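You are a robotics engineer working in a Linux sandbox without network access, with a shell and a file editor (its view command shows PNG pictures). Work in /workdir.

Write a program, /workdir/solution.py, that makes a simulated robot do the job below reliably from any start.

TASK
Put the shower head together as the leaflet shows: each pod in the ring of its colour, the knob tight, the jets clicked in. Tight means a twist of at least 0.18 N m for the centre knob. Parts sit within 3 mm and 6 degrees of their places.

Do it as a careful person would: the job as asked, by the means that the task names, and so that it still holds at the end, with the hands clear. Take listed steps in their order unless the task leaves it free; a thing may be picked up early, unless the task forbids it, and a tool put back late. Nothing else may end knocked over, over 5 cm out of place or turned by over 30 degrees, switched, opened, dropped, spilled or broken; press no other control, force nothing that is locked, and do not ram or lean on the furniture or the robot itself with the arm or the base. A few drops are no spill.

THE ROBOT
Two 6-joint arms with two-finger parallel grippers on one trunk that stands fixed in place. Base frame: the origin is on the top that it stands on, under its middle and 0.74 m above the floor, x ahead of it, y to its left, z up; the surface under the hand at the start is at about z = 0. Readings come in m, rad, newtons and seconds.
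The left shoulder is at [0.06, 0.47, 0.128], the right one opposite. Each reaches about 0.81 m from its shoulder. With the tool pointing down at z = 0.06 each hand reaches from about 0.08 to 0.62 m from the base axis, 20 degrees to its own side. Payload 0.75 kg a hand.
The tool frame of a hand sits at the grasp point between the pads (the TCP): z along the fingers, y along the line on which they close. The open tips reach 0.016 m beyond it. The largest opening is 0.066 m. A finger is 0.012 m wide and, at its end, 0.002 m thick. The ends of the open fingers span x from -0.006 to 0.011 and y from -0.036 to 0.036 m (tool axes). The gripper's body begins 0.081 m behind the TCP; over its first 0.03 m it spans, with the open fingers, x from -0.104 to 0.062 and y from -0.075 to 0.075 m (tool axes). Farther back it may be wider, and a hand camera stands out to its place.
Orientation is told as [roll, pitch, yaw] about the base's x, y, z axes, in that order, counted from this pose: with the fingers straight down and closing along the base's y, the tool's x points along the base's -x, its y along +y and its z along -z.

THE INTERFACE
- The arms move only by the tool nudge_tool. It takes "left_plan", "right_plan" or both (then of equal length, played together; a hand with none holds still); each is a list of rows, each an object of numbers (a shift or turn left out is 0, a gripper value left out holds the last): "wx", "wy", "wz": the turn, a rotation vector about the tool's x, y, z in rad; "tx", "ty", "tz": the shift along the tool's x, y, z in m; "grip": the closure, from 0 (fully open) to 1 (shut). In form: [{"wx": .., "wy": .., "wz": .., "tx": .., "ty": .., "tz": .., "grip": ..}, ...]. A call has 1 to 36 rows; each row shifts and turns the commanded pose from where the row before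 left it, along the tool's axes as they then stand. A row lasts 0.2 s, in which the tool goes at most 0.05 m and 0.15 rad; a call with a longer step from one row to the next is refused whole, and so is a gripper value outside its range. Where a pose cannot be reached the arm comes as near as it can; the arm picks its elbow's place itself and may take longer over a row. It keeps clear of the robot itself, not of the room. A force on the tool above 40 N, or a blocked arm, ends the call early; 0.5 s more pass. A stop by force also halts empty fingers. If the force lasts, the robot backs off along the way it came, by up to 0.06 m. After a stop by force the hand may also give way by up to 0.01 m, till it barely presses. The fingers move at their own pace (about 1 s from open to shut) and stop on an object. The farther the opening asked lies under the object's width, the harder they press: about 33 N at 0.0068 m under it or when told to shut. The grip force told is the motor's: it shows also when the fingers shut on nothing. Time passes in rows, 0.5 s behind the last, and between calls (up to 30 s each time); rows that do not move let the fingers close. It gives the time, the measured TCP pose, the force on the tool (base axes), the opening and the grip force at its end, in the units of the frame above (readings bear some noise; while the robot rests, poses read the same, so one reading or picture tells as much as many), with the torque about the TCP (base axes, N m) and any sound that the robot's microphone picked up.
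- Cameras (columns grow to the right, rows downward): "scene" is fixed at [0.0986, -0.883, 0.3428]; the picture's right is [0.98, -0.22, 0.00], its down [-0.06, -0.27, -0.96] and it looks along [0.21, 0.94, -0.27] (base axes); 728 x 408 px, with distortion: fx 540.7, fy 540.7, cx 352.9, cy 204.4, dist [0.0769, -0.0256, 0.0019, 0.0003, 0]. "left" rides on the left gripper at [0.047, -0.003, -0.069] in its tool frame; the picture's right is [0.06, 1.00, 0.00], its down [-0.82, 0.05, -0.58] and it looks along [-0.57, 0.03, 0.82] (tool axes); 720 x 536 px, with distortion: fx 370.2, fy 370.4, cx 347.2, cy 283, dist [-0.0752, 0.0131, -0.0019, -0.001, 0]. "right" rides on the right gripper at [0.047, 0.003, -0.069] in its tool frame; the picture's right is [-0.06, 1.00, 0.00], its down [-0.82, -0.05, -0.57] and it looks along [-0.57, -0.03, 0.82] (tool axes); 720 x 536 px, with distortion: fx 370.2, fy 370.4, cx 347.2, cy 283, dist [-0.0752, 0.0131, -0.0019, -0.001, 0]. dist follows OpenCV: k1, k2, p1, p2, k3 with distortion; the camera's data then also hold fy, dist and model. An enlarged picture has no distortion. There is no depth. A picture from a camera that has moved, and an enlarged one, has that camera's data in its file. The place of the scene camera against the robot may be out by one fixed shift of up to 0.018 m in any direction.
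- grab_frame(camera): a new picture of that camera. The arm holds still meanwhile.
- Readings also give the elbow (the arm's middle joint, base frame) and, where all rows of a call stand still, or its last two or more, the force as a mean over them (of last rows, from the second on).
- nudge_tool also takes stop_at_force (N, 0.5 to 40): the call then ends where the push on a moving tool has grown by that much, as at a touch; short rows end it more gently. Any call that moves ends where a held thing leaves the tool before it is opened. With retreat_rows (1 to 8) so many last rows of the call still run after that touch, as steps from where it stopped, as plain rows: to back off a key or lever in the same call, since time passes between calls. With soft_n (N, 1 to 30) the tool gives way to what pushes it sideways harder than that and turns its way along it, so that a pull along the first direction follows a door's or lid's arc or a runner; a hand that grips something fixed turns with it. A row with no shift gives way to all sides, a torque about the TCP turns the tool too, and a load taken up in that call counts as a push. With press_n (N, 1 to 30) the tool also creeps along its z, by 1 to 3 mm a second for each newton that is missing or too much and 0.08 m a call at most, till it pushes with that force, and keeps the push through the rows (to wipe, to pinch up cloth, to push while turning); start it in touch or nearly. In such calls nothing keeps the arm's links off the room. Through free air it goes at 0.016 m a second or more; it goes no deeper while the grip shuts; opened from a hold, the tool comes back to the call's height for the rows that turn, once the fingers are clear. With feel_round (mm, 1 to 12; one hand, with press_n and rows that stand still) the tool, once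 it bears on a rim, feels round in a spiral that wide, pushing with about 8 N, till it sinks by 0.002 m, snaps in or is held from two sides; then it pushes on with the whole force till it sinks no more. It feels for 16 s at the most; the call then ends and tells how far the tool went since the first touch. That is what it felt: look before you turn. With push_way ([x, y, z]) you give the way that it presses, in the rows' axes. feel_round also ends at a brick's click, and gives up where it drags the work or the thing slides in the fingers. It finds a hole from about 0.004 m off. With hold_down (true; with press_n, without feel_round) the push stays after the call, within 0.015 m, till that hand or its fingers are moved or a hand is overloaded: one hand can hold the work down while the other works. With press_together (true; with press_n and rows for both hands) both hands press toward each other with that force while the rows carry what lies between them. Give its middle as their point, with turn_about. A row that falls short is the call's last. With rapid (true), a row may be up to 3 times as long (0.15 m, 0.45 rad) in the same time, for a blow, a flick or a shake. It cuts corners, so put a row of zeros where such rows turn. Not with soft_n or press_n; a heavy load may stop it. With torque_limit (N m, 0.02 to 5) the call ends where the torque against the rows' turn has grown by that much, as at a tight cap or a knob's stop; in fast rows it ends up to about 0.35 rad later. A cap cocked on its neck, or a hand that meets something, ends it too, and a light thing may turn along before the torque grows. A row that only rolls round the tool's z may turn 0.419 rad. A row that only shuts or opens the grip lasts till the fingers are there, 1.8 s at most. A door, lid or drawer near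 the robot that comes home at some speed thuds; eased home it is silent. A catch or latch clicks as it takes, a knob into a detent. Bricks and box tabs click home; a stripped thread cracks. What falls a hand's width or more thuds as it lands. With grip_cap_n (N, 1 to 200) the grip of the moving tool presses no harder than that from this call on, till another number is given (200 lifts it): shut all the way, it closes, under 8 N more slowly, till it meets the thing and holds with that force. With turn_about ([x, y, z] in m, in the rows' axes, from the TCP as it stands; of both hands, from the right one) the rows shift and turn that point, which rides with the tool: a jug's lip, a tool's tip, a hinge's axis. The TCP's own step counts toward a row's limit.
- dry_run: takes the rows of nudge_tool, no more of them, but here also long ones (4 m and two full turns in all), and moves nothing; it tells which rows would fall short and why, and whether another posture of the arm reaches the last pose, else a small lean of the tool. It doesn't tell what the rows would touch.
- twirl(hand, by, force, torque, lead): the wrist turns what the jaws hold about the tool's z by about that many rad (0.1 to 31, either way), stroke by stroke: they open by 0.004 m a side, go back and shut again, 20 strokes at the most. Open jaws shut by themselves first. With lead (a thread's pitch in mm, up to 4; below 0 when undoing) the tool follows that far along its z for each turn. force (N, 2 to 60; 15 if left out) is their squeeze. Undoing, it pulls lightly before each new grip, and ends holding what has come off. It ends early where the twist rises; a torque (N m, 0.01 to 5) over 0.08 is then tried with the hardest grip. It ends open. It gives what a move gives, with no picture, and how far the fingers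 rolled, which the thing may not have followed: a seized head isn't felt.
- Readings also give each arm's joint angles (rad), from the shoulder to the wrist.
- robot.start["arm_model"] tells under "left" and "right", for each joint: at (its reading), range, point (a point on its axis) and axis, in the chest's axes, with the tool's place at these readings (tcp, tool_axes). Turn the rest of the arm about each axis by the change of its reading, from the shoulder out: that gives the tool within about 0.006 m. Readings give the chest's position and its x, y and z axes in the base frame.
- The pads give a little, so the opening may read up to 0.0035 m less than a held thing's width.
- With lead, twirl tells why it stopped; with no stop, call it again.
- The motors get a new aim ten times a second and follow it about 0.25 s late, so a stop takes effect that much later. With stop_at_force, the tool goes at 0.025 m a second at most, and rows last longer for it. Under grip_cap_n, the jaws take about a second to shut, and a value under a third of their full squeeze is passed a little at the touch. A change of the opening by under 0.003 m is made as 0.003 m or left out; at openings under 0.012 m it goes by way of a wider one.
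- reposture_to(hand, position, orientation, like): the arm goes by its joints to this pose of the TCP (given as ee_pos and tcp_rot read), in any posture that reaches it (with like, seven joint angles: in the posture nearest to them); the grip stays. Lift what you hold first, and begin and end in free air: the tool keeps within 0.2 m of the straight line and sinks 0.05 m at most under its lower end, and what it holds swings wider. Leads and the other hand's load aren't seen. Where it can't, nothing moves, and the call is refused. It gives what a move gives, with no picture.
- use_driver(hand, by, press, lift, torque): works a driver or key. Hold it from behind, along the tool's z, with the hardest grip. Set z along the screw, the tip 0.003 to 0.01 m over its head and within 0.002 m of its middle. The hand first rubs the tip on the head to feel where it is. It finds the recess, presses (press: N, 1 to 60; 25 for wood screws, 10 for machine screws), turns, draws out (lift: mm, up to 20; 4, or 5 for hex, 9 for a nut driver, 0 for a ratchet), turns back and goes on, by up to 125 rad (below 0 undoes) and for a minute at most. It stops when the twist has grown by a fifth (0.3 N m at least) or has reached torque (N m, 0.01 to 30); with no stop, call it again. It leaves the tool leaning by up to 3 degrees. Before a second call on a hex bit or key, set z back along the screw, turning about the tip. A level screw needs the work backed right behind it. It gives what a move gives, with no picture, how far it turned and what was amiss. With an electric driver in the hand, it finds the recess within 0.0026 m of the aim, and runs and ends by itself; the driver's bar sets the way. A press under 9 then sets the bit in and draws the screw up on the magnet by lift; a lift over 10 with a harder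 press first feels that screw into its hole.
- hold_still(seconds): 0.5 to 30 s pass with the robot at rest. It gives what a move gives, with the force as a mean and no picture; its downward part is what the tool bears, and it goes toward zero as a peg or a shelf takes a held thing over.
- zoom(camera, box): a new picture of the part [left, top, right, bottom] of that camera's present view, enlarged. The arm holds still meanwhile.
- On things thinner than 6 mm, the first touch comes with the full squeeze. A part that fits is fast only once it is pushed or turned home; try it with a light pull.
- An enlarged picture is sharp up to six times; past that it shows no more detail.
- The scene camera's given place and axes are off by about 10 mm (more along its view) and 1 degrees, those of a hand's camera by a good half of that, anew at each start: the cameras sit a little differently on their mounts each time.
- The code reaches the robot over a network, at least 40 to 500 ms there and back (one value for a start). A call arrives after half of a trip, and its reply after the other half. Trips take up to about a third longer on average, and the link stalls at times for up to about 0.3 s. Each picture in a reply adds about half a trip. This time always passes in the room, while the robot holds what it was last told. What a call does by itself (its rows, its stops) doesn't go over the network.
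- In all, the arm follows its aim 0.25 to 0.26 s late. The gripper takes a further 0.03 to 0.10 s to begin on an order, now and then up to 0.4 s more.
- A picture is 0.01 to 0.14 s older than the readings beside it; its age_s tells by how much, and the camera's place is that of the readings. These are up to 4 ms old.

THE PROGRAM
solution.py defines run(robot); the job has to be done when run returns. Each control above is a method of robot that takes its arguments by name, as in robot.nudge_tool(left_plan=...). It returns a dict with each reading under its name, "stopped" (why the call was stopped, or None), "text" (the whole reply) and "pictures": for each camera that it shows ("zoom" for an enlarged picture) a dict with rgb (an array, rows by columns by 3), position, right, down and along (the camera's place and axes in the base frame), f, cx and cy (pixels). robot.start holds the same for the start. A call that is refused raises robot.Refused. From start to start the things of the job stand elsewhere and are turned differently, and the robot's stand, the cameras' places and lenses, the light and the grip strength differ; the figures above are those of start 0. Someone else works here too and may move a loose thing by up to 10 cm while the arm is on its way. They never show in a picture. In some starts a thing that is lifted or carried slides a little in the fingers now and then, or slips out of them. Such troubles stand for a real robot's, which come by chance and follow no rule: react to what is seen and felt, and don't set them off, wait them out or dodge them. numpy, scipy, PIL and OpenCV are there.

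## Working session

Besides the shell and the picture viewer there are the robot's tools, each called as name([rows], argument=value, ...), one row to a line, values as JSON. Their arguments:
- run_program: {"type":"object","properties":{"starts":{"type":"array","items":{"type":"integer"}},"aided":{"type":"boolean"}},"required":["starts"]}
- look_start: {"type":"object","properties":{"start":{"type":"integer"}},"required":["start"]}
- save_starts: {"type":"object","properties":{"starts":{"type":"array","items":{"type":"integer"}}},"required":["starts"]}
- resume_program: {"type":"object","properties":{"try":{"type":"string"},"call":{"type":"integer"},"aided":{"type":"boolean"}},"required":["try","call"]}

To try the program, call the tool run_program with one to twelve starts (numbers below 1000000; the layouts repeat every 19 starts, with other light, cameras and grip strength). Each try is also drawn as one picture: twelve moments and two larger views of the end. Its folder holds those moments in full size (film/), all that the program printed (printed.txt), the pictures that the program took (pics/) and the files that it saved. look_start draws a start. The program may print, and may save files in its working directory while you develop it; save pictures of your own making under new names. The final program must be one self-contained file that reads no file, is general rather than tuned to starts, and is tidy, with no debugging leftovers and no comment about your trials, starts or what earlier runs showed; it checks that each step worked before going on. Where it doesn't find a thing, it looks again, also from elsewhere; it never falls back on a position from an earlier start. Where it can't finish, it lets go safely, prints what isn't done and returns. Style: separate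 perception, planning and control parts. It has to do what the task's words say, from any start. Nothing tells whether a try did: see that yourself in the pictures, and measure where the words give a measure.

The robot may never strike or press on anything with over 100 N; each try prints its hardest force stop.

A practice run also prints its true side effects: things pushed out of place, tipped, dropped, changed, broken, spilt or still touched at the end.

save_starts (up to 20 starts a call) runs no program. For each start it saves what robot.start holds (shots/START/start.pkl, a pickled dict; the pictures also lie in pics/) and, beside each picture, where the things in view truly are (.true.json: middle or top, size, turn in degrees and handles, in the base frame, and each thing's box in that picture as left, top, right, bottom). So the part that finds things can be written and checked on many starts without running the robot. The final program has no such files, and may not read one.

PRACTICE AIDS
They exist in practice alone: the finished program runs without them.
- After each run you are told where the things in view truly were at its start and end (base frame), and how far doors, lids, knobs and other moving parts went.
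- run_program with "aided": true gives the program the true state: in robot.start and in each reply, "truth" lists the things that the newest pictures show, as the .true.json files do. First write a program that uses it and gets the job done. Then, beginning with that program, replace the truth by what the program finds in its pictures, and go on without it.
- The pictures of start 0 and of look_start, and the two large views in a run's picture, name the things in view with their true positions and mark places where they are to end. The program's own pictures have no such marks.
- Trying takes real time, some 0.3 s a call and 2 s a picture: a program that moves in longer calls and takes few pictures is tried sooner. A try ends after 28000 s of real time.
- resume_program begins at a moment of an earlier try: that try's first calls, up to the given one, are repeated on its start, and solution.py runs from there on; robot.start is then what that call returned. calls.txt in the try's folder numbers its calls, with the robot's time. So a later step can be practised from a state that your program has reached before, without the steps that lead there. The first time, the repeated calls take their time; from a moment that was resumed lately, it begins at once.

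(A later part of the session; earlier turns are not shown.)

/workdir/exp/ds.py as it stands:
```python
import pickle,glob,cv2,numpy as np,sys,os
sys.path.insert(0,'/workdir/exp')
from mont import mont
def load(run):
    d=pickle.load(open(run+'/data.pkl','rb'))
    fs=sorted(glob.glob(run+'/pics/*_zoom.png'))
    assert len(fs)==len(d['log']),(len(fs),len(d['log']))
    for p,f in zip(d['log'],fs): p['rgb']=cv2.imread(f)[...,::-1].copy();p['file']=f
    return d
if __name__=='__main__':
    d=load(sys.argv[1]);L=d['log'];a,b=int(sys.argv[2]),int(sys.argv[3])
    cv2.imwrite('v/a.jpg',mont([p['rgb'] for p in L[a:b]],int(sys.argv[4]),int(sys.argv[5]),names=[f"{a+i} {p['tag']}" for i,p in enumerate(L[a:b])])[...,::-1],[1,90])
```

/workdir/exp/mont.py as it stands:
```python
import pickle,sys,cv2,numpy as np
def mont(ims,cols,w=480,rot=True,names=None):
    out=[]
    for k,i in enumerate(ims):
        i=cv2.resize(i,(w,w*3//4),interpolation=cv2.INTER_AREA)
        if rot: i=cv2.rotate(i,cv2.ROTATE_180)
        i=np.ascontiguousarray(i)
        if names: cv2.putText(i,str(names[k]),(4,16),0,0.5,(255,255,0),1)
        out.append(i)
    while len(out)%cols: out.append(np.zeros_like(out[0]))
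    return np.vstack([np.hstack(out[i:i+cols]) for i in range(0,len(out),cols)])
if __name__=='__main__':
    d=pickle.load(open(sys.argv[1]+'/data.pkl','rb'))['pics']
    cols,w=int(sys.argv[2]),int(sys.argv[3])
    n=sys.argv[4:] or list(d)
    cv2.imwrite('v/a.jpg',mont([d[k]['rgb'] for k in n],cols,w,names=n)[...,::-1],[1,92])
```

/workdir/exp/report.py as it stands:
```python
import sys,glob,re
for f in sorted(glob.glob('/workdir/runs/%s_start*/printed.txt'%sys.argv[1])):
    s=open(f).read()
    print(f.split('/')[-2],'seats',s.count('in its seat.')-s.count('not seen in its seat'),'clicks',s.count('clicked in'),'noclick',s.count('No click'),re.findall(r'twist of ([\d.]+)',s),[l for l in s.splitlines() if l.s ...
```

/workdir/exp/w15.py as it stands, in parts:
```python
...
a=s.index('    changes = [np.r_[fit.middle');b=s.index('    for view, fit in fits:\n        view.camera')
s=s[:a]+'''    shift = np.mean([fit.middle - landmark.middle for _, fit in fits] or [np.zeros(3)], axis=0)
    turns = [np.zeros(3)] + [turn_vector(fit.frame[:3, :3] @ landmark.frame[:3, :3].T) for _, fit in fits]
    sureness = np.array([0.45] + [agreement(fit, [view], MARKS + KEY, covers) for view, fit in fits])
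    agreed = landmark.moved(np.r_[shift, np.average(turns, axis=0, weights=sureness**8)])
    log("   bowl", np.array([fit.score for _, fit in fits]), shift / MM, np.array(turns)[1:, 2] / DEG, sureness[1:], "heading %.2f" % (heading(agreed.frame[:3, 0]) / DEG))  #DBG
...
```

run_program(starts=[108,109,110,111,112,113,114,117])

```text
start 108: the program ran to its end; ended at 1874 s after 659 calls; force stops 0; side effects: none; picture: runs/024_start108/film.png
truly, at the start (base frame, m): clay bead pod middle [0.198, 0.109, 0.011], turned -86.0 degrees; mineral bead pod middle [0.184, 0.166, 0.008], turned 65.0 degrees; carbon bead pod middle [0.252, 0.05, 0.02], turned -147.0 degrees; flow limiter middle [0.287, -0.21, 0.02], turned -20.0 degrees; channel plate middle [0.378, 0.192, 0.02], turned -128.0 degrees; massage rotor middle [0.368, 0.03, 0.018], turned -123.0 degrees; spray plate middle [0.44, -0.273, 0.019], turned 23.0 degrees; jet nozzle middle [0.277, -0.04, 0.02], turned 124.0 degrees; jet nozzle middle [0.228, -0.23, 0.02], turned -103.0 degrees; jet nozzle middle [0.191, -0.249, 0.008], turned 24.0 degrees; jet nozzle middle [0.344, -0.42, 0.02], turned 83.0 degrees; centre knob middle [0.44, -0.392, 0.021], turned -55.0 degrees; small yellow t-shirt middle [0.295, 0.367, 0.03], its own corners (two of the hem, then the upper outer ends) [[0.241, 0.351, 0.001], [0.254, 0.413, 0.001], [0.277, 0.462, 0.001], [0.34, 0.349, 0.001]], the middle of its top edge [0.283, 0.418, 0.033], 21% lying open; shower head body middle [0.354, -0.12, 0.044], turned -90.0 degrees; shower head parts board middle [0.36, -0.12, 0.015], turned -90.0 degrees; hand towel middle [0.116, -0.709, 0.433], its own corners [[-0.005, -0.712, 0.305], [0.234, -0.719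, 0.307], [0.232, -0.696, 0.315], [-0.002, -0.701, 0.316]], 6% lying open
truly, at the end (base frame, m): channel plate middle [0.417, -0.12, 0.042], turned -90.0 degrees; spray plate middle [0.417, -0.12, 0.058], turned -90.0 degrees; jet nozzle middle [0.393, -0.144, 0.059], turned 124.0 degrees; jet nozzle middle [0.393, -0.096, 0.059], turned -59.0 degrees; jet nozzle middle [0.441, -0.144, 0.059], turned -27.0 degrees; jet nozzle middle [0.441, -0.096, 0.059], turned 113.0 degrees; centre knob middle [0.417, -0.12, 0.073], turned -67.0 degrees; small yellow t-shirt middle [0.295, 0.367, 0.03], its own corners (two of the hem, then the upper outer ends) [[0.241, 0.351, 0.001], [0.254, 0.413, 0.001], [0.277, 0.462, 0.001], [0.34, 0.349, 0.001]], the middle of its top edge [0.283, 0.418, 0.033], 21% lying open; shower head body middle [0.356, -0.12, 0.044], turned -90.0 degrees; shower head parts board middle [0.36, -0.12, 0.015], turned -90.0 degrees; hand towel middle [0.116, -0.709, 0.433], its own corners [[-0.005, -0.712, 0.305], [0.234, -0.719, 0.307], [0.232, -0.696, 0.315], [-0.002, -0.701, 0.316]], 6% lying open
The flow limiter is in its seat.
The white pod is in its seat.
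The black pod is in its seat.
The brown pod is in its seat.
The channel plate is in its seat.
The rotor is in its seat.
The spray plate is in its seat.
The knob resists a twist of 0.35 N m.
The centre knob is in its seat.
The jet clicked in.
The jet is in its seat.
The jet clicked in.
The jet is in its seat.
The jet clicked in.
The jet is in its seat.
The jet clicked in.
The jet is in its seat.
The shower head is put together.

start 109: the program ran to its end; ended at 1980 s after 710 calls; force stops 0; side effects: none; picture: runs/024_start109/film.png
truly, at the start (base frame, m): clay bead pod middle [0.182, 0.132, 0.008], turned 37.0 degrees; mineral bead pod middle [0.23, 0.181, 0.02], turned 116.0 degrees; carbon bead pod middle [0.214, 0.065, 0.008], turned -39.0 degrees; flow limiter middle [0.457, -0.01, 0.02], turned -167.0 degrees; channel plate middle [0.478, 0.201, 0.02], turned -122.0 degrees; massage rotor middle [0.304, 0.076, 0.018], turned 103.0 degrees; spray plate middle [0.403, -0.338, 0.019], turned -88.0 degrees; jet nozzle middle [0.328, -0.263, 0.02], turned 100.0 degrees; jet nozzle middle [0.191, -0.27, 0.008], turned -178.0 degrees; jet nozzle middle [0.253, -0.231, 0.018], turned 51.0 degrees; jet nozzle middle [0.518, -0.321, 0.008], turned 102.0 degrees; centre knob middle [0.472, -0.446, 0.021], turned 162.0 degrees; shower head body middle [0.354, -0.12, 0.044], turned -90.0 degrees; shower head parts board middle [0.36, -0.12, 0.015], turned -90.0 degrees; shower head leaflet middle [0.61, -0.091, 0.133], turned -91.0 degrees; small yellow t-shirt middle [0.295, 0.367, 0.03], its own corners (two of the hem, then the upper outer ends) [[0.241, 0.351, 0.001], [0.254, 0.413, 0.001], [0.277, 0.462, 0.001], [0.34, 0.349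, 0.001]], the middle of its top edge [0.283, 0.418, 0.033], 21% lying open
truly, at the end (base frame, m): flow limiter middle [0.388, -0.12, 0.026], turned -41.0 degrees; channel plate middle [0.417, -0.12, 0.042], turned -90.0 degrees; massage rotor middle [0.416, -0.12, 0.044], turned 89.0 degrees; spray plate middle [0.416, -0.12, 0.058], turned -90.0 degrees; jet nozzle middle [0.44, -0.096, 0.059], turned 100.0 degrees; jet nozzle middle [0.392, -0.096, 0.059], turned -132.0 degrees; jet nozzle middle [0.393, -0.144, 0.059], turned 162.0 degrees; jet nozzle middle [0.441, -0.144, 0.059], turned -106.0 degrees; centre knob middle [0.417, -0.12, 0.073], turned 45.0 degrees; small yellow t-shirt middle [0.295, 0.367, 0.03], its own corners (two of the hem, then the upper outer ends) [[0.241, 0.351, 0.001], [0.254, 0.413, 0.001], [0.277, 0.462, 0.001], [0.34, 0.349, 0.001]], the middle of its top edge [0.283, 0.418, 0.033], 21% lying open; shower head body middle [0.355, -0.12, 0.044], turned -90.0 degrees; shower head parts board middle [0.36, -0.12, 0.015], turned -90.0 degrees; hand towel middle [0.116, -0.709, 0.433], its own corners [[-0.005, -0.712, 0.305], [0.234, -0.719, 0.307], [0.232, -0.696, 0.315], [-0.002, -0.701, 0.316]], 6% lying open
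The flow limiter is in its seat.
The white pod is in its seat.
The black pod is in its seat.
The brown pod is in its seat.
The channel plate is in its seat.
The rotor is in its seat.
The spray plate is in its seat.
The knob resists a twist of 0.38 N m.
The centre knob is in its seat.
The jet clicked in.
The jet is in its seat.
The jet clicked in.
The jet is in its seat.
The jet clicked in.
The jet is in its seat.
The jet clicked in.
The jet is in its seat.
The shower head is put together.

start 110: the program ran to its end; ended at 1866 s after 688 calls; force stops 0; side effects: none; picture: runs/024_start110/film.png
truly, at the start (base frame, m): clay bead pod middle [0.199, 0.097, 0.008], turned 168.0 degrees; mineral bead pod middle [0.248, 0.125, 0.02], turned -155.0 degrees; carbon bead pod middle [0.215, 0.212, 0.011], turned -91.0 degrees; flow limiter middle [0.337, 0.134, 0.02], turned -90.0 degrees; channel plate middle [0.341, 0.249, 0.02], turned 78.0 degrees; massage rotor middle [0.453, 0.076, 0.018], turned 50.0 degrees; spray plate middle [0.433, -0.243, 0.019], turned 102.0 degrees; jet nozzle middle [0.308, -0.202, 0.02], turned -94.0 degrees; jet nozzle middle [0.197, -0.196, 0.008], turned -66.0 degrees; jet nozzle middle [0.237, -0.222, 0.02], turned -107.0 degrees; jet nozzle middle [0.444, -0.377, 0.02], turned -142.0 degrees; centre knob middle [0.379, -0.361, 0.021], turned 125.0 degrees; shower head body middle [0.354, -0.07, 0.044], turned -90.0 degrees; shower head parts board middle [0.36, -0.07, 0.015], turned -90.0 degrees; shower head leaflet middle [0.618, -0.127, 0.133], turned -87.0 degrees; small yellow t-shirt middle [0.295, 0.417, 0.03], its own corners (two of the hem, then the upper outer ends) [[0.241, 0.401, 0.001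], [0.254, 0.463, 0.001], [0.277, 0.512, 0.001], [0.34, 0.399, 0.001]], the middle of its top edge [0.283, 0.468, 0.033], 21% lying open
truly, at the end (base frame, m): flow limiter middle [0.388, -0.07, 0.026], turned -166.0 degrees; channel plate middle [0.416, -0.07, 0.042], turned -90.0 degrees; massage rotor middle [0.416, -0.07, 0.044], turned 72.0 degrees; spray plate middle [0.416, -0.07, 0.058], turned -90.0 degrees; jet nozzle middle [0.392, -0.094, 0.059], turned -99.0 degrees; jet nozzle middle [0.44, -0.095, 0.059], turned -21.0 degrees; jet nozzle middle [0.44, -0.046, 0.059], turned -109.0 degrees; jet nozzle middle [0.392, -0.046, 0.059], turned -90.0 degrees; centre knob middle [0.416, -0.07, 0.073], turned 106.0 degrees; small yellow t-shirt middle [0.295, 0.417, 0.03], its own corners (two of the hem, then the upper outer ends) [[0.241, 0.401, 0.001], [0.254, 0.463, 0.001], [0.277, 0.512, 0.001], [0.34, 0.399, 0.001]], the middle of its top edge [0.283, 0.468, 0.033], 21% lying open; hand towel middle [0.116, -0.659, 0.433], its own corners [[-0.005, -0.662, 0.305], [0.234, -0.669, 0.307], [0.232, -0.646, 0.315], [-0.002, -0.651, 0.316]], 6% lying open; shower head body middle [0.355, -0.07, 0.044], turned -90.0 degrees; shower head parts board middle [0.36, -0.07, 0.015], turned -90.0 degrees; shower head leaflet middle [0.618, -0.127, 0.133], turned -87.0 degrees
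The flow limiter is in its seat.
The white pod is in its seat.
The black pod is in its seat.
The brown pod is in its seat.
The channel plate is in its seat.
The rotor is in its seat.
The spray plate is in its seat.
The knob resists a twist of 0.34 N m.
The centre knob is in its seat.
The jet clicked in.
The jet is in its seat.
The jet clicked in.
The jet is in its seat.
The jet clicked in.
The jet is in its seat.
The jet clicked in.
The jet is in its seat.
The shower head is put together.

start 111: the program ran to its end; ended at 1994 s after 742 calls; force stops 0; side effects: none; picture: runs/024_start111/film.png
truly, at the start (base frame, m): clay bead pod middle [0.209, 0.231, 0.008], turned 61.0 degrees; mineral bead pod middle [0.236, -0.172, 0.02], turned -100.0 degrees; carbon bead pod middle [0.23, 0.147, 0.02], turned 20.0 degrees; flow limiter middle [0.323, 0.148, 0.02], turned -84.0 degrees; channel plate middle [0.397, 0.271, 0.018], turned -107.0 degrees; massage rotor middle [0.449, 0.105, 0.018], turned -46.0 degrees; spray plate middle [0.37, -0.198, 0.019], turned 86.0 degrees; jet nozzle middle [0.278, 0.009, 0.02], turned 32.0 degrees; jet nozzle middle [0.185, -0.167, 0.008], turned 64.0 degrees; jet nozzle middle [0.275, -0.3, 0.022], turned -90.0 degrees; jet nozzle middle [0.428, -0.334, 0.02], turned 59.0 degrees; centre knob middle [0.466, -0.309, 0.021], turned 86.0 degrees; shower head body middle [0.354, -0.07, 0.044], turned -90.0 degrees; shower head parts board middle [0.36, -0.07, 0.015], turned -90.0 degrees; shower head leaflet middle [0.625, -0.099, 0.133], turned -90.0 degrees; small yellow t-shirt middle [0.295, 0.417, 0.03], its own corners (two of the hem, then the upper outer ends) [[0.241, 0.401, 0.001], [0.254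, 0.463, 0.001], [0.277, 0.512, 0.001], [0.34, 0.399, 0.001]], the middle of its top edge [0.283, 0.468, 0.033], 21% lying open
truly, at the end (base frame, m): flow limiter middle [0.386, -0.071, 0.026], turned -159.0 degrees; channel plate middle [0.415, -0.071, 0.042], turned -89.0 degrees; massage rotor middle [0.415, -0.071, 0.044], turned -46.0 degrees; spray plate middle [0.415, -0.071, 0.058], turned -91.0 degrees; jet nozzle middle [0.44, -0.047, 0.059], turned 33.0 degrees; jet nozzle middle [0.439, -0.095, 0.059], turned 109.0 degrees; jet nozzle middle [0.391, -0.095, 0.059], turned -89.0 degrees; jet nozzle middle [0.392, -0.047, 0.059], turned 142.0 degrees; centre knob middle [0.416, -0.071, 0.073], turned -20.0 degrees; small yellow t-shirt middle [0.295, 0.417, 0.03], its own corners (two of the hem, then the upper outer ends) [[0.241, 0.401, 0.001], [0.254, 0.463, 0.001], [0.277, 0.512, 0.001], [0.34, 0.399, 0.001]], the middle of its top edge [0.283, 0.468, 0.033], 21% lying open; hand towel middle [0.116, -0.659, 0.433], its own corners [[-0.005, -0.662, 0.305], [0.234, -0.669, 0.307], [0.232, -0.646, 0.315], [-0.002, -0.651, 0.316]], 6% lying open; shower head body middle [0.354, -0.07, 0.044], turned -90.0 degrees; shower head parts board middle [0.36, -0.07, 0.015], turned -90.0 degrees
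The flow limiter is in its seat.
Setback with the white pod: it is no longer where it was.
The white pod is in its seat.
The black pod is in its seat.
The brown pod is in its seat.
The channel plate is in its seat.
The rotor is in its seat.
The spray plate is in its seat.
The knob resists a twist of 0.37 N m.
The centre knob is in its seat.
The jet clicked in.
The jet is in its seat.
The jet clicked in.
The jet is in its seat.
The jet clicked in.
The jet is in its seat.
The jet clicked in.
The jet is in its seat.
The shower head is put together.

start 112: the program ran to its end; ended at 1796 s after 678 calls; force stops 0; side effects: none; picture: runs/024_start112/film.png
truly, at the start (base frame, m): clay bead pod middle [0.21, 0.124, 0.008], turned -101.0 degrees; mineral bead pod middle [0.18, 0.195, 0.008], turned -23.0 degrees; carbon bead pod middle [0.228, 0.234, 0.02], turned -49.0 degrees; flow limiter middle [0.32, 0.147, 0.02], turned 93.0 degrees; channel plate middle [0.405, 0.185, 0.02], turned -90.0 degrees; massage rotor middle [0.395, 0.037, 0.018], turned 23.0 degrees; spray plate middle [0.391, -0.255, 0.019], turned 93.0 degrees; jet nozzle middle [0.296, -0.17, 0.02], turned -80.0 degrees; jet nozzle middle [0.275, 0.041, 0.02], turned -13.0 degrees; jet nozzle middle [0.257, -0.409, 0.008], turned -9.0 degrees; jet nozzle middle [0.485, -0.29, 0.02], turned -177.0 degrees; centre knob middle [0.4, -0.371, 0.021], turned 83.0 degrees; shower head body middle [0.354, -0.07, 0.044], turned -90.0 degrees; shower head parts board middle [0.36, -0.07, 0.015], turned -90.0 degrees; shower head leaflet middle [0.629, -0.064, 0.133], turned -89.0 degrees; hand towel middle [0.116, -0.658, 0.433], its own corners [[-0.005, -0.662, 0.305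], [0.234, -0.669, 0.307], [0.232, -0.646, 0.315], [-0.002, -0.651, 0.316]], 6% lying open
truly, at the end (base frame, m): clay bead pod middle [0.416, -0.099, 0.026], turned 132.0 degrees; carbon bead pod middle [0.416, -0.041, 0.026], turned -42.0 degrees; flow limiter middle [0.387, -0.07, 0.026], turned 18.0 degrees; channel plate middle [0.416, -0.07, 0.042], turned -90.0 degrees; massage rotor middle [0.416, -0.071, 0.044], turned 24.0 degrees; spray plate middle [0.416, -0.07, 0.058], turned -90.0 degrees; jet nozzle middle [0.44, -0.046, 0.059], turned -79.0 degrees; jet nozzle middle [0.392, -0.046, 0.059], turned 17.0 degrees; jet nozzle middle [0.392, -0.094, 0.059], turned -32.0 degrees; jet nozzle middle [0.44, -0.094, 0.059], turned 153.0 degrees; centre knob middle [0.416, -0.07, 0.073], turned 80.0 degrees; small yellow t-shirt middle [0.295, 0.417, 0.03], its own corners (two of the hem, then the upper outer ends) [[0.241, 0.401, 0.001], [0.253, 0.463, 0.001], [0.277, 0.513, 0.001], [0.34, 0.399, 0.001]], the middle of its top edge [0.283, 0.468, 0.033], 21% lying open; hand towel middle [0.116, -0.658, 0.433], its own corners [[-0.005, -0.662, 0.305], [0.234, -0.669, 0.307], [0.232, -0.646, 0.315], [-0.002, -0.651, 0.316]], 6% lying open; shower head body middle [0.355, -0.07, 0.044], turned -90.0 degrees; shower head parts board middle [0.36, -0.07, 0.015], turned -90.0 degrees
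The flow limiter is in its seat.
The white pod is in its seat.
The black pod is in its seat.
The brown pod is in its seat.
The channel plate is in its seat.
The rotor is in its seat.
The spray plate is in its seat.
The knob resists a twist of 0.34 N m.
The centre knob is in its seat.
The jet clicked in.
The jet is in its seat.
The jet clicked in.
The jet is in its seat.
The jet clicked in.
The jet is in its seat.
The jet clicked in.
The jet is in its seat.
The shower head is put together.

start 113: the program ran to its end; ended at 1776 s after 642 calls; force stops 0; side effects: none; picture: runs/024_start113/film.png
truly, at the start (base frame, m): clay bead pod middle [0.193, 0.104, 0.008], turned -103.0 degrees; mineral bead pod middle [0.232, -0.22, 0.02], turned 114.0 degrees; carbon bead pod middle [0.244, 0.172, 0.02], turned -177.0 degrees; flow limiter middle [0.464, -0.036, 0.02], turned -144.0 degrees; channel plate middle [0.38, 0.179, 0.02], turned -60.0 degrees; massage rotor middle [0.311, 0.058, 0.018], turned 101.0 degrees; spray plate middle [0.389, -0.249, 0.019], turned -76.0 degrees; jet nozzle middle [0.483, -0.323, 0.02], turned 159.0 degrees; jet nozzle middle [0.176, -0.241, 0.008], turned -72.0 degrees; jet nozzle middle [0.269, -0.457, 0.008], turned 169.0 degrees; jet nozzle middle [0.362, -0.402, 0.02], turned -49.0 degrees; centre knob middle [0.422, -0.368, 0.021], turned -163.0 degrees; small yellow t-shirt middle [0.295, 0.367, 0.03], its own corners (two of the hem, then the upper outer ends) [[0.241, 0.351, 0.001], [0.253, 0.413, 0.001], [0.277, 0.463, 0.001], [0.34, 0.349, 0.001]], the middle of its top edge [0.283, 0.418, 0.033], 21% lying open; hand towel middle [0.116, -0.708, 0.433], its own corners [[-0.005, -0.712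, 0.305], [0.234, -0.719, 0.307], [0.232, -0.696, 0.315], [-0.002, -0.701, 0.316]], 6% lying open; shower head body middle [0.354, -0.12, 0.044], turned -90.0 degrees; shower head parts board middle [0.36, -0.12, 0.015], turned -90.0 degrees
truly, at the end (base frame, m): channel plate middle [0.417, -0.12, 0.042], turned -91.0 degrees; spray plate middle [0.416, -0.12, 0.058], turned -90.0 degrees; jet nozzle middle [0.392, -0.096, 0.059], turned 100.0 degrees; jet nozzle middle [0.392, -0.144, 0.059], turned -66.0 degrees; jet nozzle middle [0.44, -0.144, 0.059], turned -137.0 degrees; jet nozzle middle [0.44, -0.096, 0.059], turned -19.0 degrees; centre knob middle [0.416, -0.12, 0.073], turned -177.0 degrees; small yellow t-shirt middle [0.295, 0.367, 0.03], its own corners (two of the hem, then the upper outer ends) [[0.241, 0.351, 0.001], [0.253, 0.413, 0.001], [0.277, 0.463, 0.001], [0.34, 0.349, 0.001]], the middle of its top edge [0.283, 0.418, 0.033], 21% lying open; shower head body middle [0.355, -0.12, 0.044], turned -90.0 degrees; shower head parts board middle [0.36, -0.12, 0.015], turned -90.0 degrees; hand towel middle [0.116, -0.708, 0.433], its own corners [[-0.005, -0.712, 0.305], [0.234, -0.719, 0.307], [0.232, -0.696, 0.315], [-0.002, -0.701, 0.316]], 6% lying open; shower head leaflet middle [0.626, -0.139, 0.133], turned -87.0 degrees
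The flow limiter is in its seat.
The white pod is in its seat.
The black pod is in its seat.
The brown pod is in its seat.
The channel plate is in its seat.
The rotor is in its seat.
The spray plate is in its seat.
The knob resists a twist of 0.33 N m.
The centre knob is in its seat.
The jet clicked in.
The jet is in its seat.
The jet clicked in.
The jet is in its seat.
The jet clicked in.
The jet is in its seat.
The jet clicked in.
The jet is in its seat.
The shower head is put together.

start 114: the program ran to its end; ended at 1891 s after 673 calls; force stops 0; side effects: none; picture: runs/024_start114/film.png
truly, at the start (base frame, m): clay bead pod middle [0.229, 0.215, 0.02], turned -23.0 degrees; mineral bead pod middle [0.274, 0.014, 0.02], turned 134.0 degrees; carbon bead pod middle [0.212, 0.065, 0.012], turned 143.0 degrees; flow limiter middle [0.468, 0.138, 0.02], turned 24.0 degrees; channel plate middle [0.475, 0.25, 0.02], turned -6.0 degrees; massage rotor middle [0.408, 0.14, 0.018], turned 179.0 degrees; spray plate middle [0.373, -0.225, 0.019], turned 25.0 degrees; jet nozzle middle [0.275, -0.21, 0.022], turned -90.0 degrees; jet nozzle middle [0.268, -0.146, 0.02], turned -169.0 degrees; jet nozzle middle [0.23, -0.21, 0.02], turned 62.0 degrees; jet nozzle middle [0.468, -0.323, 0.02], turned -142.0 degrees; centre knob middle [0.453, -0.377, 0.021], turned -150.0 degrees; shower head body middle [0.354, -0.07, 0.044], turned -90.0 degrees; shower head parts board middle [0.36, -0.07, 0.015], turned -90.0 degrees; shower head leaflet middle [0.618, -0.173, 0.133], turned -88.0 degrees; small yellow t-shirt middle [0.295, 0.417, 0.03], its own corners (two of the hem, then the upper outer ends) [[0.241, 0.401, 0.001], [0.254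, 0.463, 0.001], [0.277, 0.512, 0.001], [0.34, 0.399, 0.001]], the middle of its top edge [0.283, 0.468, 0.033], 21% lying open
truly, at the end (base frame, m): mineral bead pod middle [0.445, -0.071, 0.026], turned 59.0 degrees; flow limiter middle [0.388, -0.07, 0.026], turned 3.0 degrees; channel plate middle [0.416, -0.07, 0.042], turned -91.0 degrees; massage rotor middle [0.417, -0.07, 0.044], turned 180.0 degrees; spray plate middle [0.417, -0.07, 0.058], turned -90.0 degrees; jet nozzle middle [0.392, -0.094, 0.059], turned -90.0 degrees; jet nozzle middle [0.441, -0.094, 0.059], turned -125.0 degrees; jet nozzle middle [0.441, -0.046, 0.059], turned 85.0 degrees; jet nozzle middle [0.393, -0.046, 0.059], turned 166.0 degrees; centre knob middle [0.417, -0.07, 0.073], turned -178.0 degrees; small yellow t-shirt middle [0.295, 0.417, 0.03], its own corners (two of the hem, then the upper outer ends) [[0.241, 0.401, 0.001], [0.254, 0.463, 0.001], [0.277, 0.512, 0.001], [0.34, 0.399, 0.001]], the middle of its top edge [0.283, 0.468, 0.033], 21% lying open; shower head body middle [0.355, -0.07, 0.044], turned -90.0 degrees; shower head parts board middle [0.36, -0.07, 0.015], turned -90.0 degrees; shower head leaflet middle [0.618, -0.173, 0.133], turned -88.0 degrees
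The flow limiter is in its seat.
The white pod is in its seat.
The black pod is in its seat.
The brown pod is in its seat.
The channel plate is in its seat.
The rotor is in its seat.
The spray plate is in its seat.
The knob resists a twist of 0.34 N m.
The centre knob is in its seat.
The jet clicked in.
The jet is in its seat.
The jet clicked in.
The jet is in its seat.
The jet clicked in.
The jet is in its seat.
The jet clicked in.
The jet is in its seat.
The shower head is put together.

start 117: the program ran to its end; ended at 2118 s after 800 calls; force stops 0; side effects: none; picture: runs/024_start117/film.png
truly, at the start (base frame, m): clay bead pod middle [0.271, 0.093, 0.02], turned -173.0 degrees; mineral bead pod middle [0.199, 0.294, 0.008], turned 173.0 degrees; carbon bead pod middle [0.198, 0.253, 0.008], turned 152.0 degrees; flow limiter middle [0.326, 0.058, 0.02], turned -75.0 degrees; channel plate middle [0.295, 0.235, 0.02], turned 5.0 degrees; massage rotor middle [0.467, 0.183, 0.018], turned 30.0 degrees; spray plate middle [0.405, -0.175, 0.019], turned -90.0 degrees; jet nozzle middle [0.316, 0.093, 0.02], turned -90.0 degrees; jet nozzle middle [0.271, -0.126, 0.02], turned 73.0 degrees; jet nozzle middle [0.21, -0.159, 0.006], turned -90.0 degrees; jet nozzle middle [0.306, -0.246, 0.02], turned 6.0 degrees; centre knob middle [0.344, -0.317, 0.021], turned -58.0 degrees; shower head body middle [0.354, -0.02, 0.044], turned -90.0 degrees; shower head parts board middle [0.36, -0.02, 0.015], turned -90.0 degrees; shower head leaflet middle [0.617, -0.031, 0.133], turned -90.0 degrees; small yellow t-shirt middle [0.295, 0.467, 0.03], its own corners (two of the hem, then the upper outer ends) [[0.241, 0.451, 0.001], [0.254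, 0.513, 0.001], [0.277, 0.562, 0.001], [0.34, 0.449, 0.001]], the middle of its top edge [0.283, 0.518, 0.033], 21% lying open
truly, at the end (base frame, m): clay bead pod middle [0.415, -0.049, 0.026], turned -153.0 degrees; flow limiter middle [0.387, -0.021, 0.026], turned 30.0 degrees; channel plate middle [0.415, -0.021, 0.042], turned -91.0 degrees; massage rotor middle [0.415, -0.021, 0.044], turned 67.0 degrees; spray plate middle [0.415, -0.021, 0.058], turned -91.0 degrees; jet nozzle middle [0.44, 0.003, 0.059], turned -104.0 degrees; jet nozzle middle [0.391, -0.044, 0.059], turned 72.0 degrees; jet nozzle middle [0.439, -0.045, 0.059], turned 70.0 degrees; jet nozzle middle [0.391, 0.004, 0.059], turned 66.0 degrees; centre knob middle [0.415, -0.021, 0.073], turned -70.0 degrees; small yellow t-shirt middle [0.295, 0.467, 0.03], its own corners (two of the hem, then the upper outer ends) [[0.241, 0.451, 0.001], [0.254, 0.513, 0.001], [0.277, 0.562, 0.001], [0.34, 0.449, 0.001]], the middle of its top edge [0.283, 0.518, 0.033], 21% lying open; shower head body middle [0.354, -0.02, 0.044], turned -90.0 degrees; shower head parts board middle [0.36, -0.02, 0.015], turned -90.0 degrees
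The flow limiter is in its seat.
Setback with the white pod: it is no longer where it was.
The white pod is in its seat.
The black pod is in its seat.
The brown pod is in its seat.
The channel plate is in its seat.
The rotor is in its seat.
The spray plate is in its seat.
The knob resists a twist of 0.34 N m.
The centre knob is in its seat.
The jet clicked in.
The jet is in its seat.
The jet clicked in.
The jet is in its seat.
The jet clicked in.
The jet is in its seat.
The jet clicked in.
The jet is in its seat.
The shower head is put together.
```

```bash
cd /workdir && cmp solution.py final_b.py && cmp solution.py runs/024_start108/solution.py && echo same; ls -d runs/02[3-9]*; python exp/report.py 024; ls runs/024_start108/pics | sed -n '1,6p;150,156p'; cat $(ls runs/024_start108/pics/*.json | sed -n 70p); df -h /workdir | tail -1
```

```text
same
runs/023_start100
runs/023_start101
runs/023_start102
runs/023_start103
runs/023_start104
runs/023_start105
runs/023_start106
runs/023_start107
runs/024_start108
runs/024_start109
runs/024_start110
runs/024_start111
runs/024_start112
runs/024_start113
runs/024_start114
runs/024_start117
024_start108 seats 12 clicks 4 noclick 0 ['0.35'] []
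024_start109 seats 12 clicks 4 noclick 0 ['0.38'] []
024_start110 seats 12 clicks 4 noclick 0 ['0.34'] []
024_start111 seats 12 clicks 4 noclick 0 ['0.37'] ['Setback with the white pod: it is no longer where it was.']
024_start112 seats 12 clicks 4 noclick 0 ['0.34'] []
024_start113 seats 12 clicks 4 noclick 0 ['0.33'] []
024_start114 seats 12 clicks 4 noclick 0 ['0.34'] []
024_start117 seats 12 clicks 4 noclick 0 ['0.34'] ['Setback with the white pod: it is no longer where it was.']
000_left.json
000_left.png
000_right.json
000_right.png
000_scene.json
000_scene.png
244_zoom.png
249_zoom.json
249_zoom.png
258_zoom.json
258_zoom.png
260_zoom.json
260_zoom.png
{"position": [0.3444, -0.2086, 0.1863], "right": [-0.6754, 0.7373, -0.0094], "down": [0.3979, 0.3752, 0.8372], "along": [0.6208, 0.5617, -0.5468], "f": 569.6, "cx": 358.2, "cy": 467.3, "age_s": 0.098}/dev/vda        252G  7.0G   75G   9% /
```

```bash
cd /workdir && cat > exp/pods.py <<'EOF'
"""pods.py RUN: last view of the bowl before the channel plate goes on, and the very last view"""
import sys,glob,json,cv2,numpy as np,os
sys.path.insert(0,'/workdir/exp')
from ds import mont
ims=[];names=[]
for r in sorted(glob.glob('/workdir/runs/%s_start*'%sys.argv[1])):
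    fs=sorted(glob.glob(r+'/pics/*_zoom.png'),key=lambda f:int(os.path.basename(f).split('_')[0]))
    def aim(f):
        j=json.load(open(f[:-3]+'json'));ray=np.array(j['along'])+np.array(j['right'])*(360-j['cx'])/j['f']+np.array(j['down'])*(270-j['cy'])/j['f']
        return np.array(j['position'])+ray*(0.06-j['position'][2])/ray[2],j['f']
    hub,f0=aim(fs[-1]);pick=None
    for f in fs[45:]:
        p,foc=aim(f)
        if np.linalg.norm(p-hub)<0.04 and abs(foc/f0-1)<0.12:
            im=cv2.imread(f).astype(int)[150:390,240:480]
            if (im[...,0]>1.5*im[...,2]+10).mean()>0.25: break
            pick=f
    for f in (pick,fs[-1]): ims.append(cv2.imread(f)[20:520,110:610,::-1].copy());names.append(r.split('start')[1]+' '+os.path.basename(f)[:-9])
cv2.imwrite('/workdir/v/a.jpg',mont(ims,6,290,names=names)[...,::-1],[1,90])
EOF
python exp/pods.py 024
```

```text
(no output)
```

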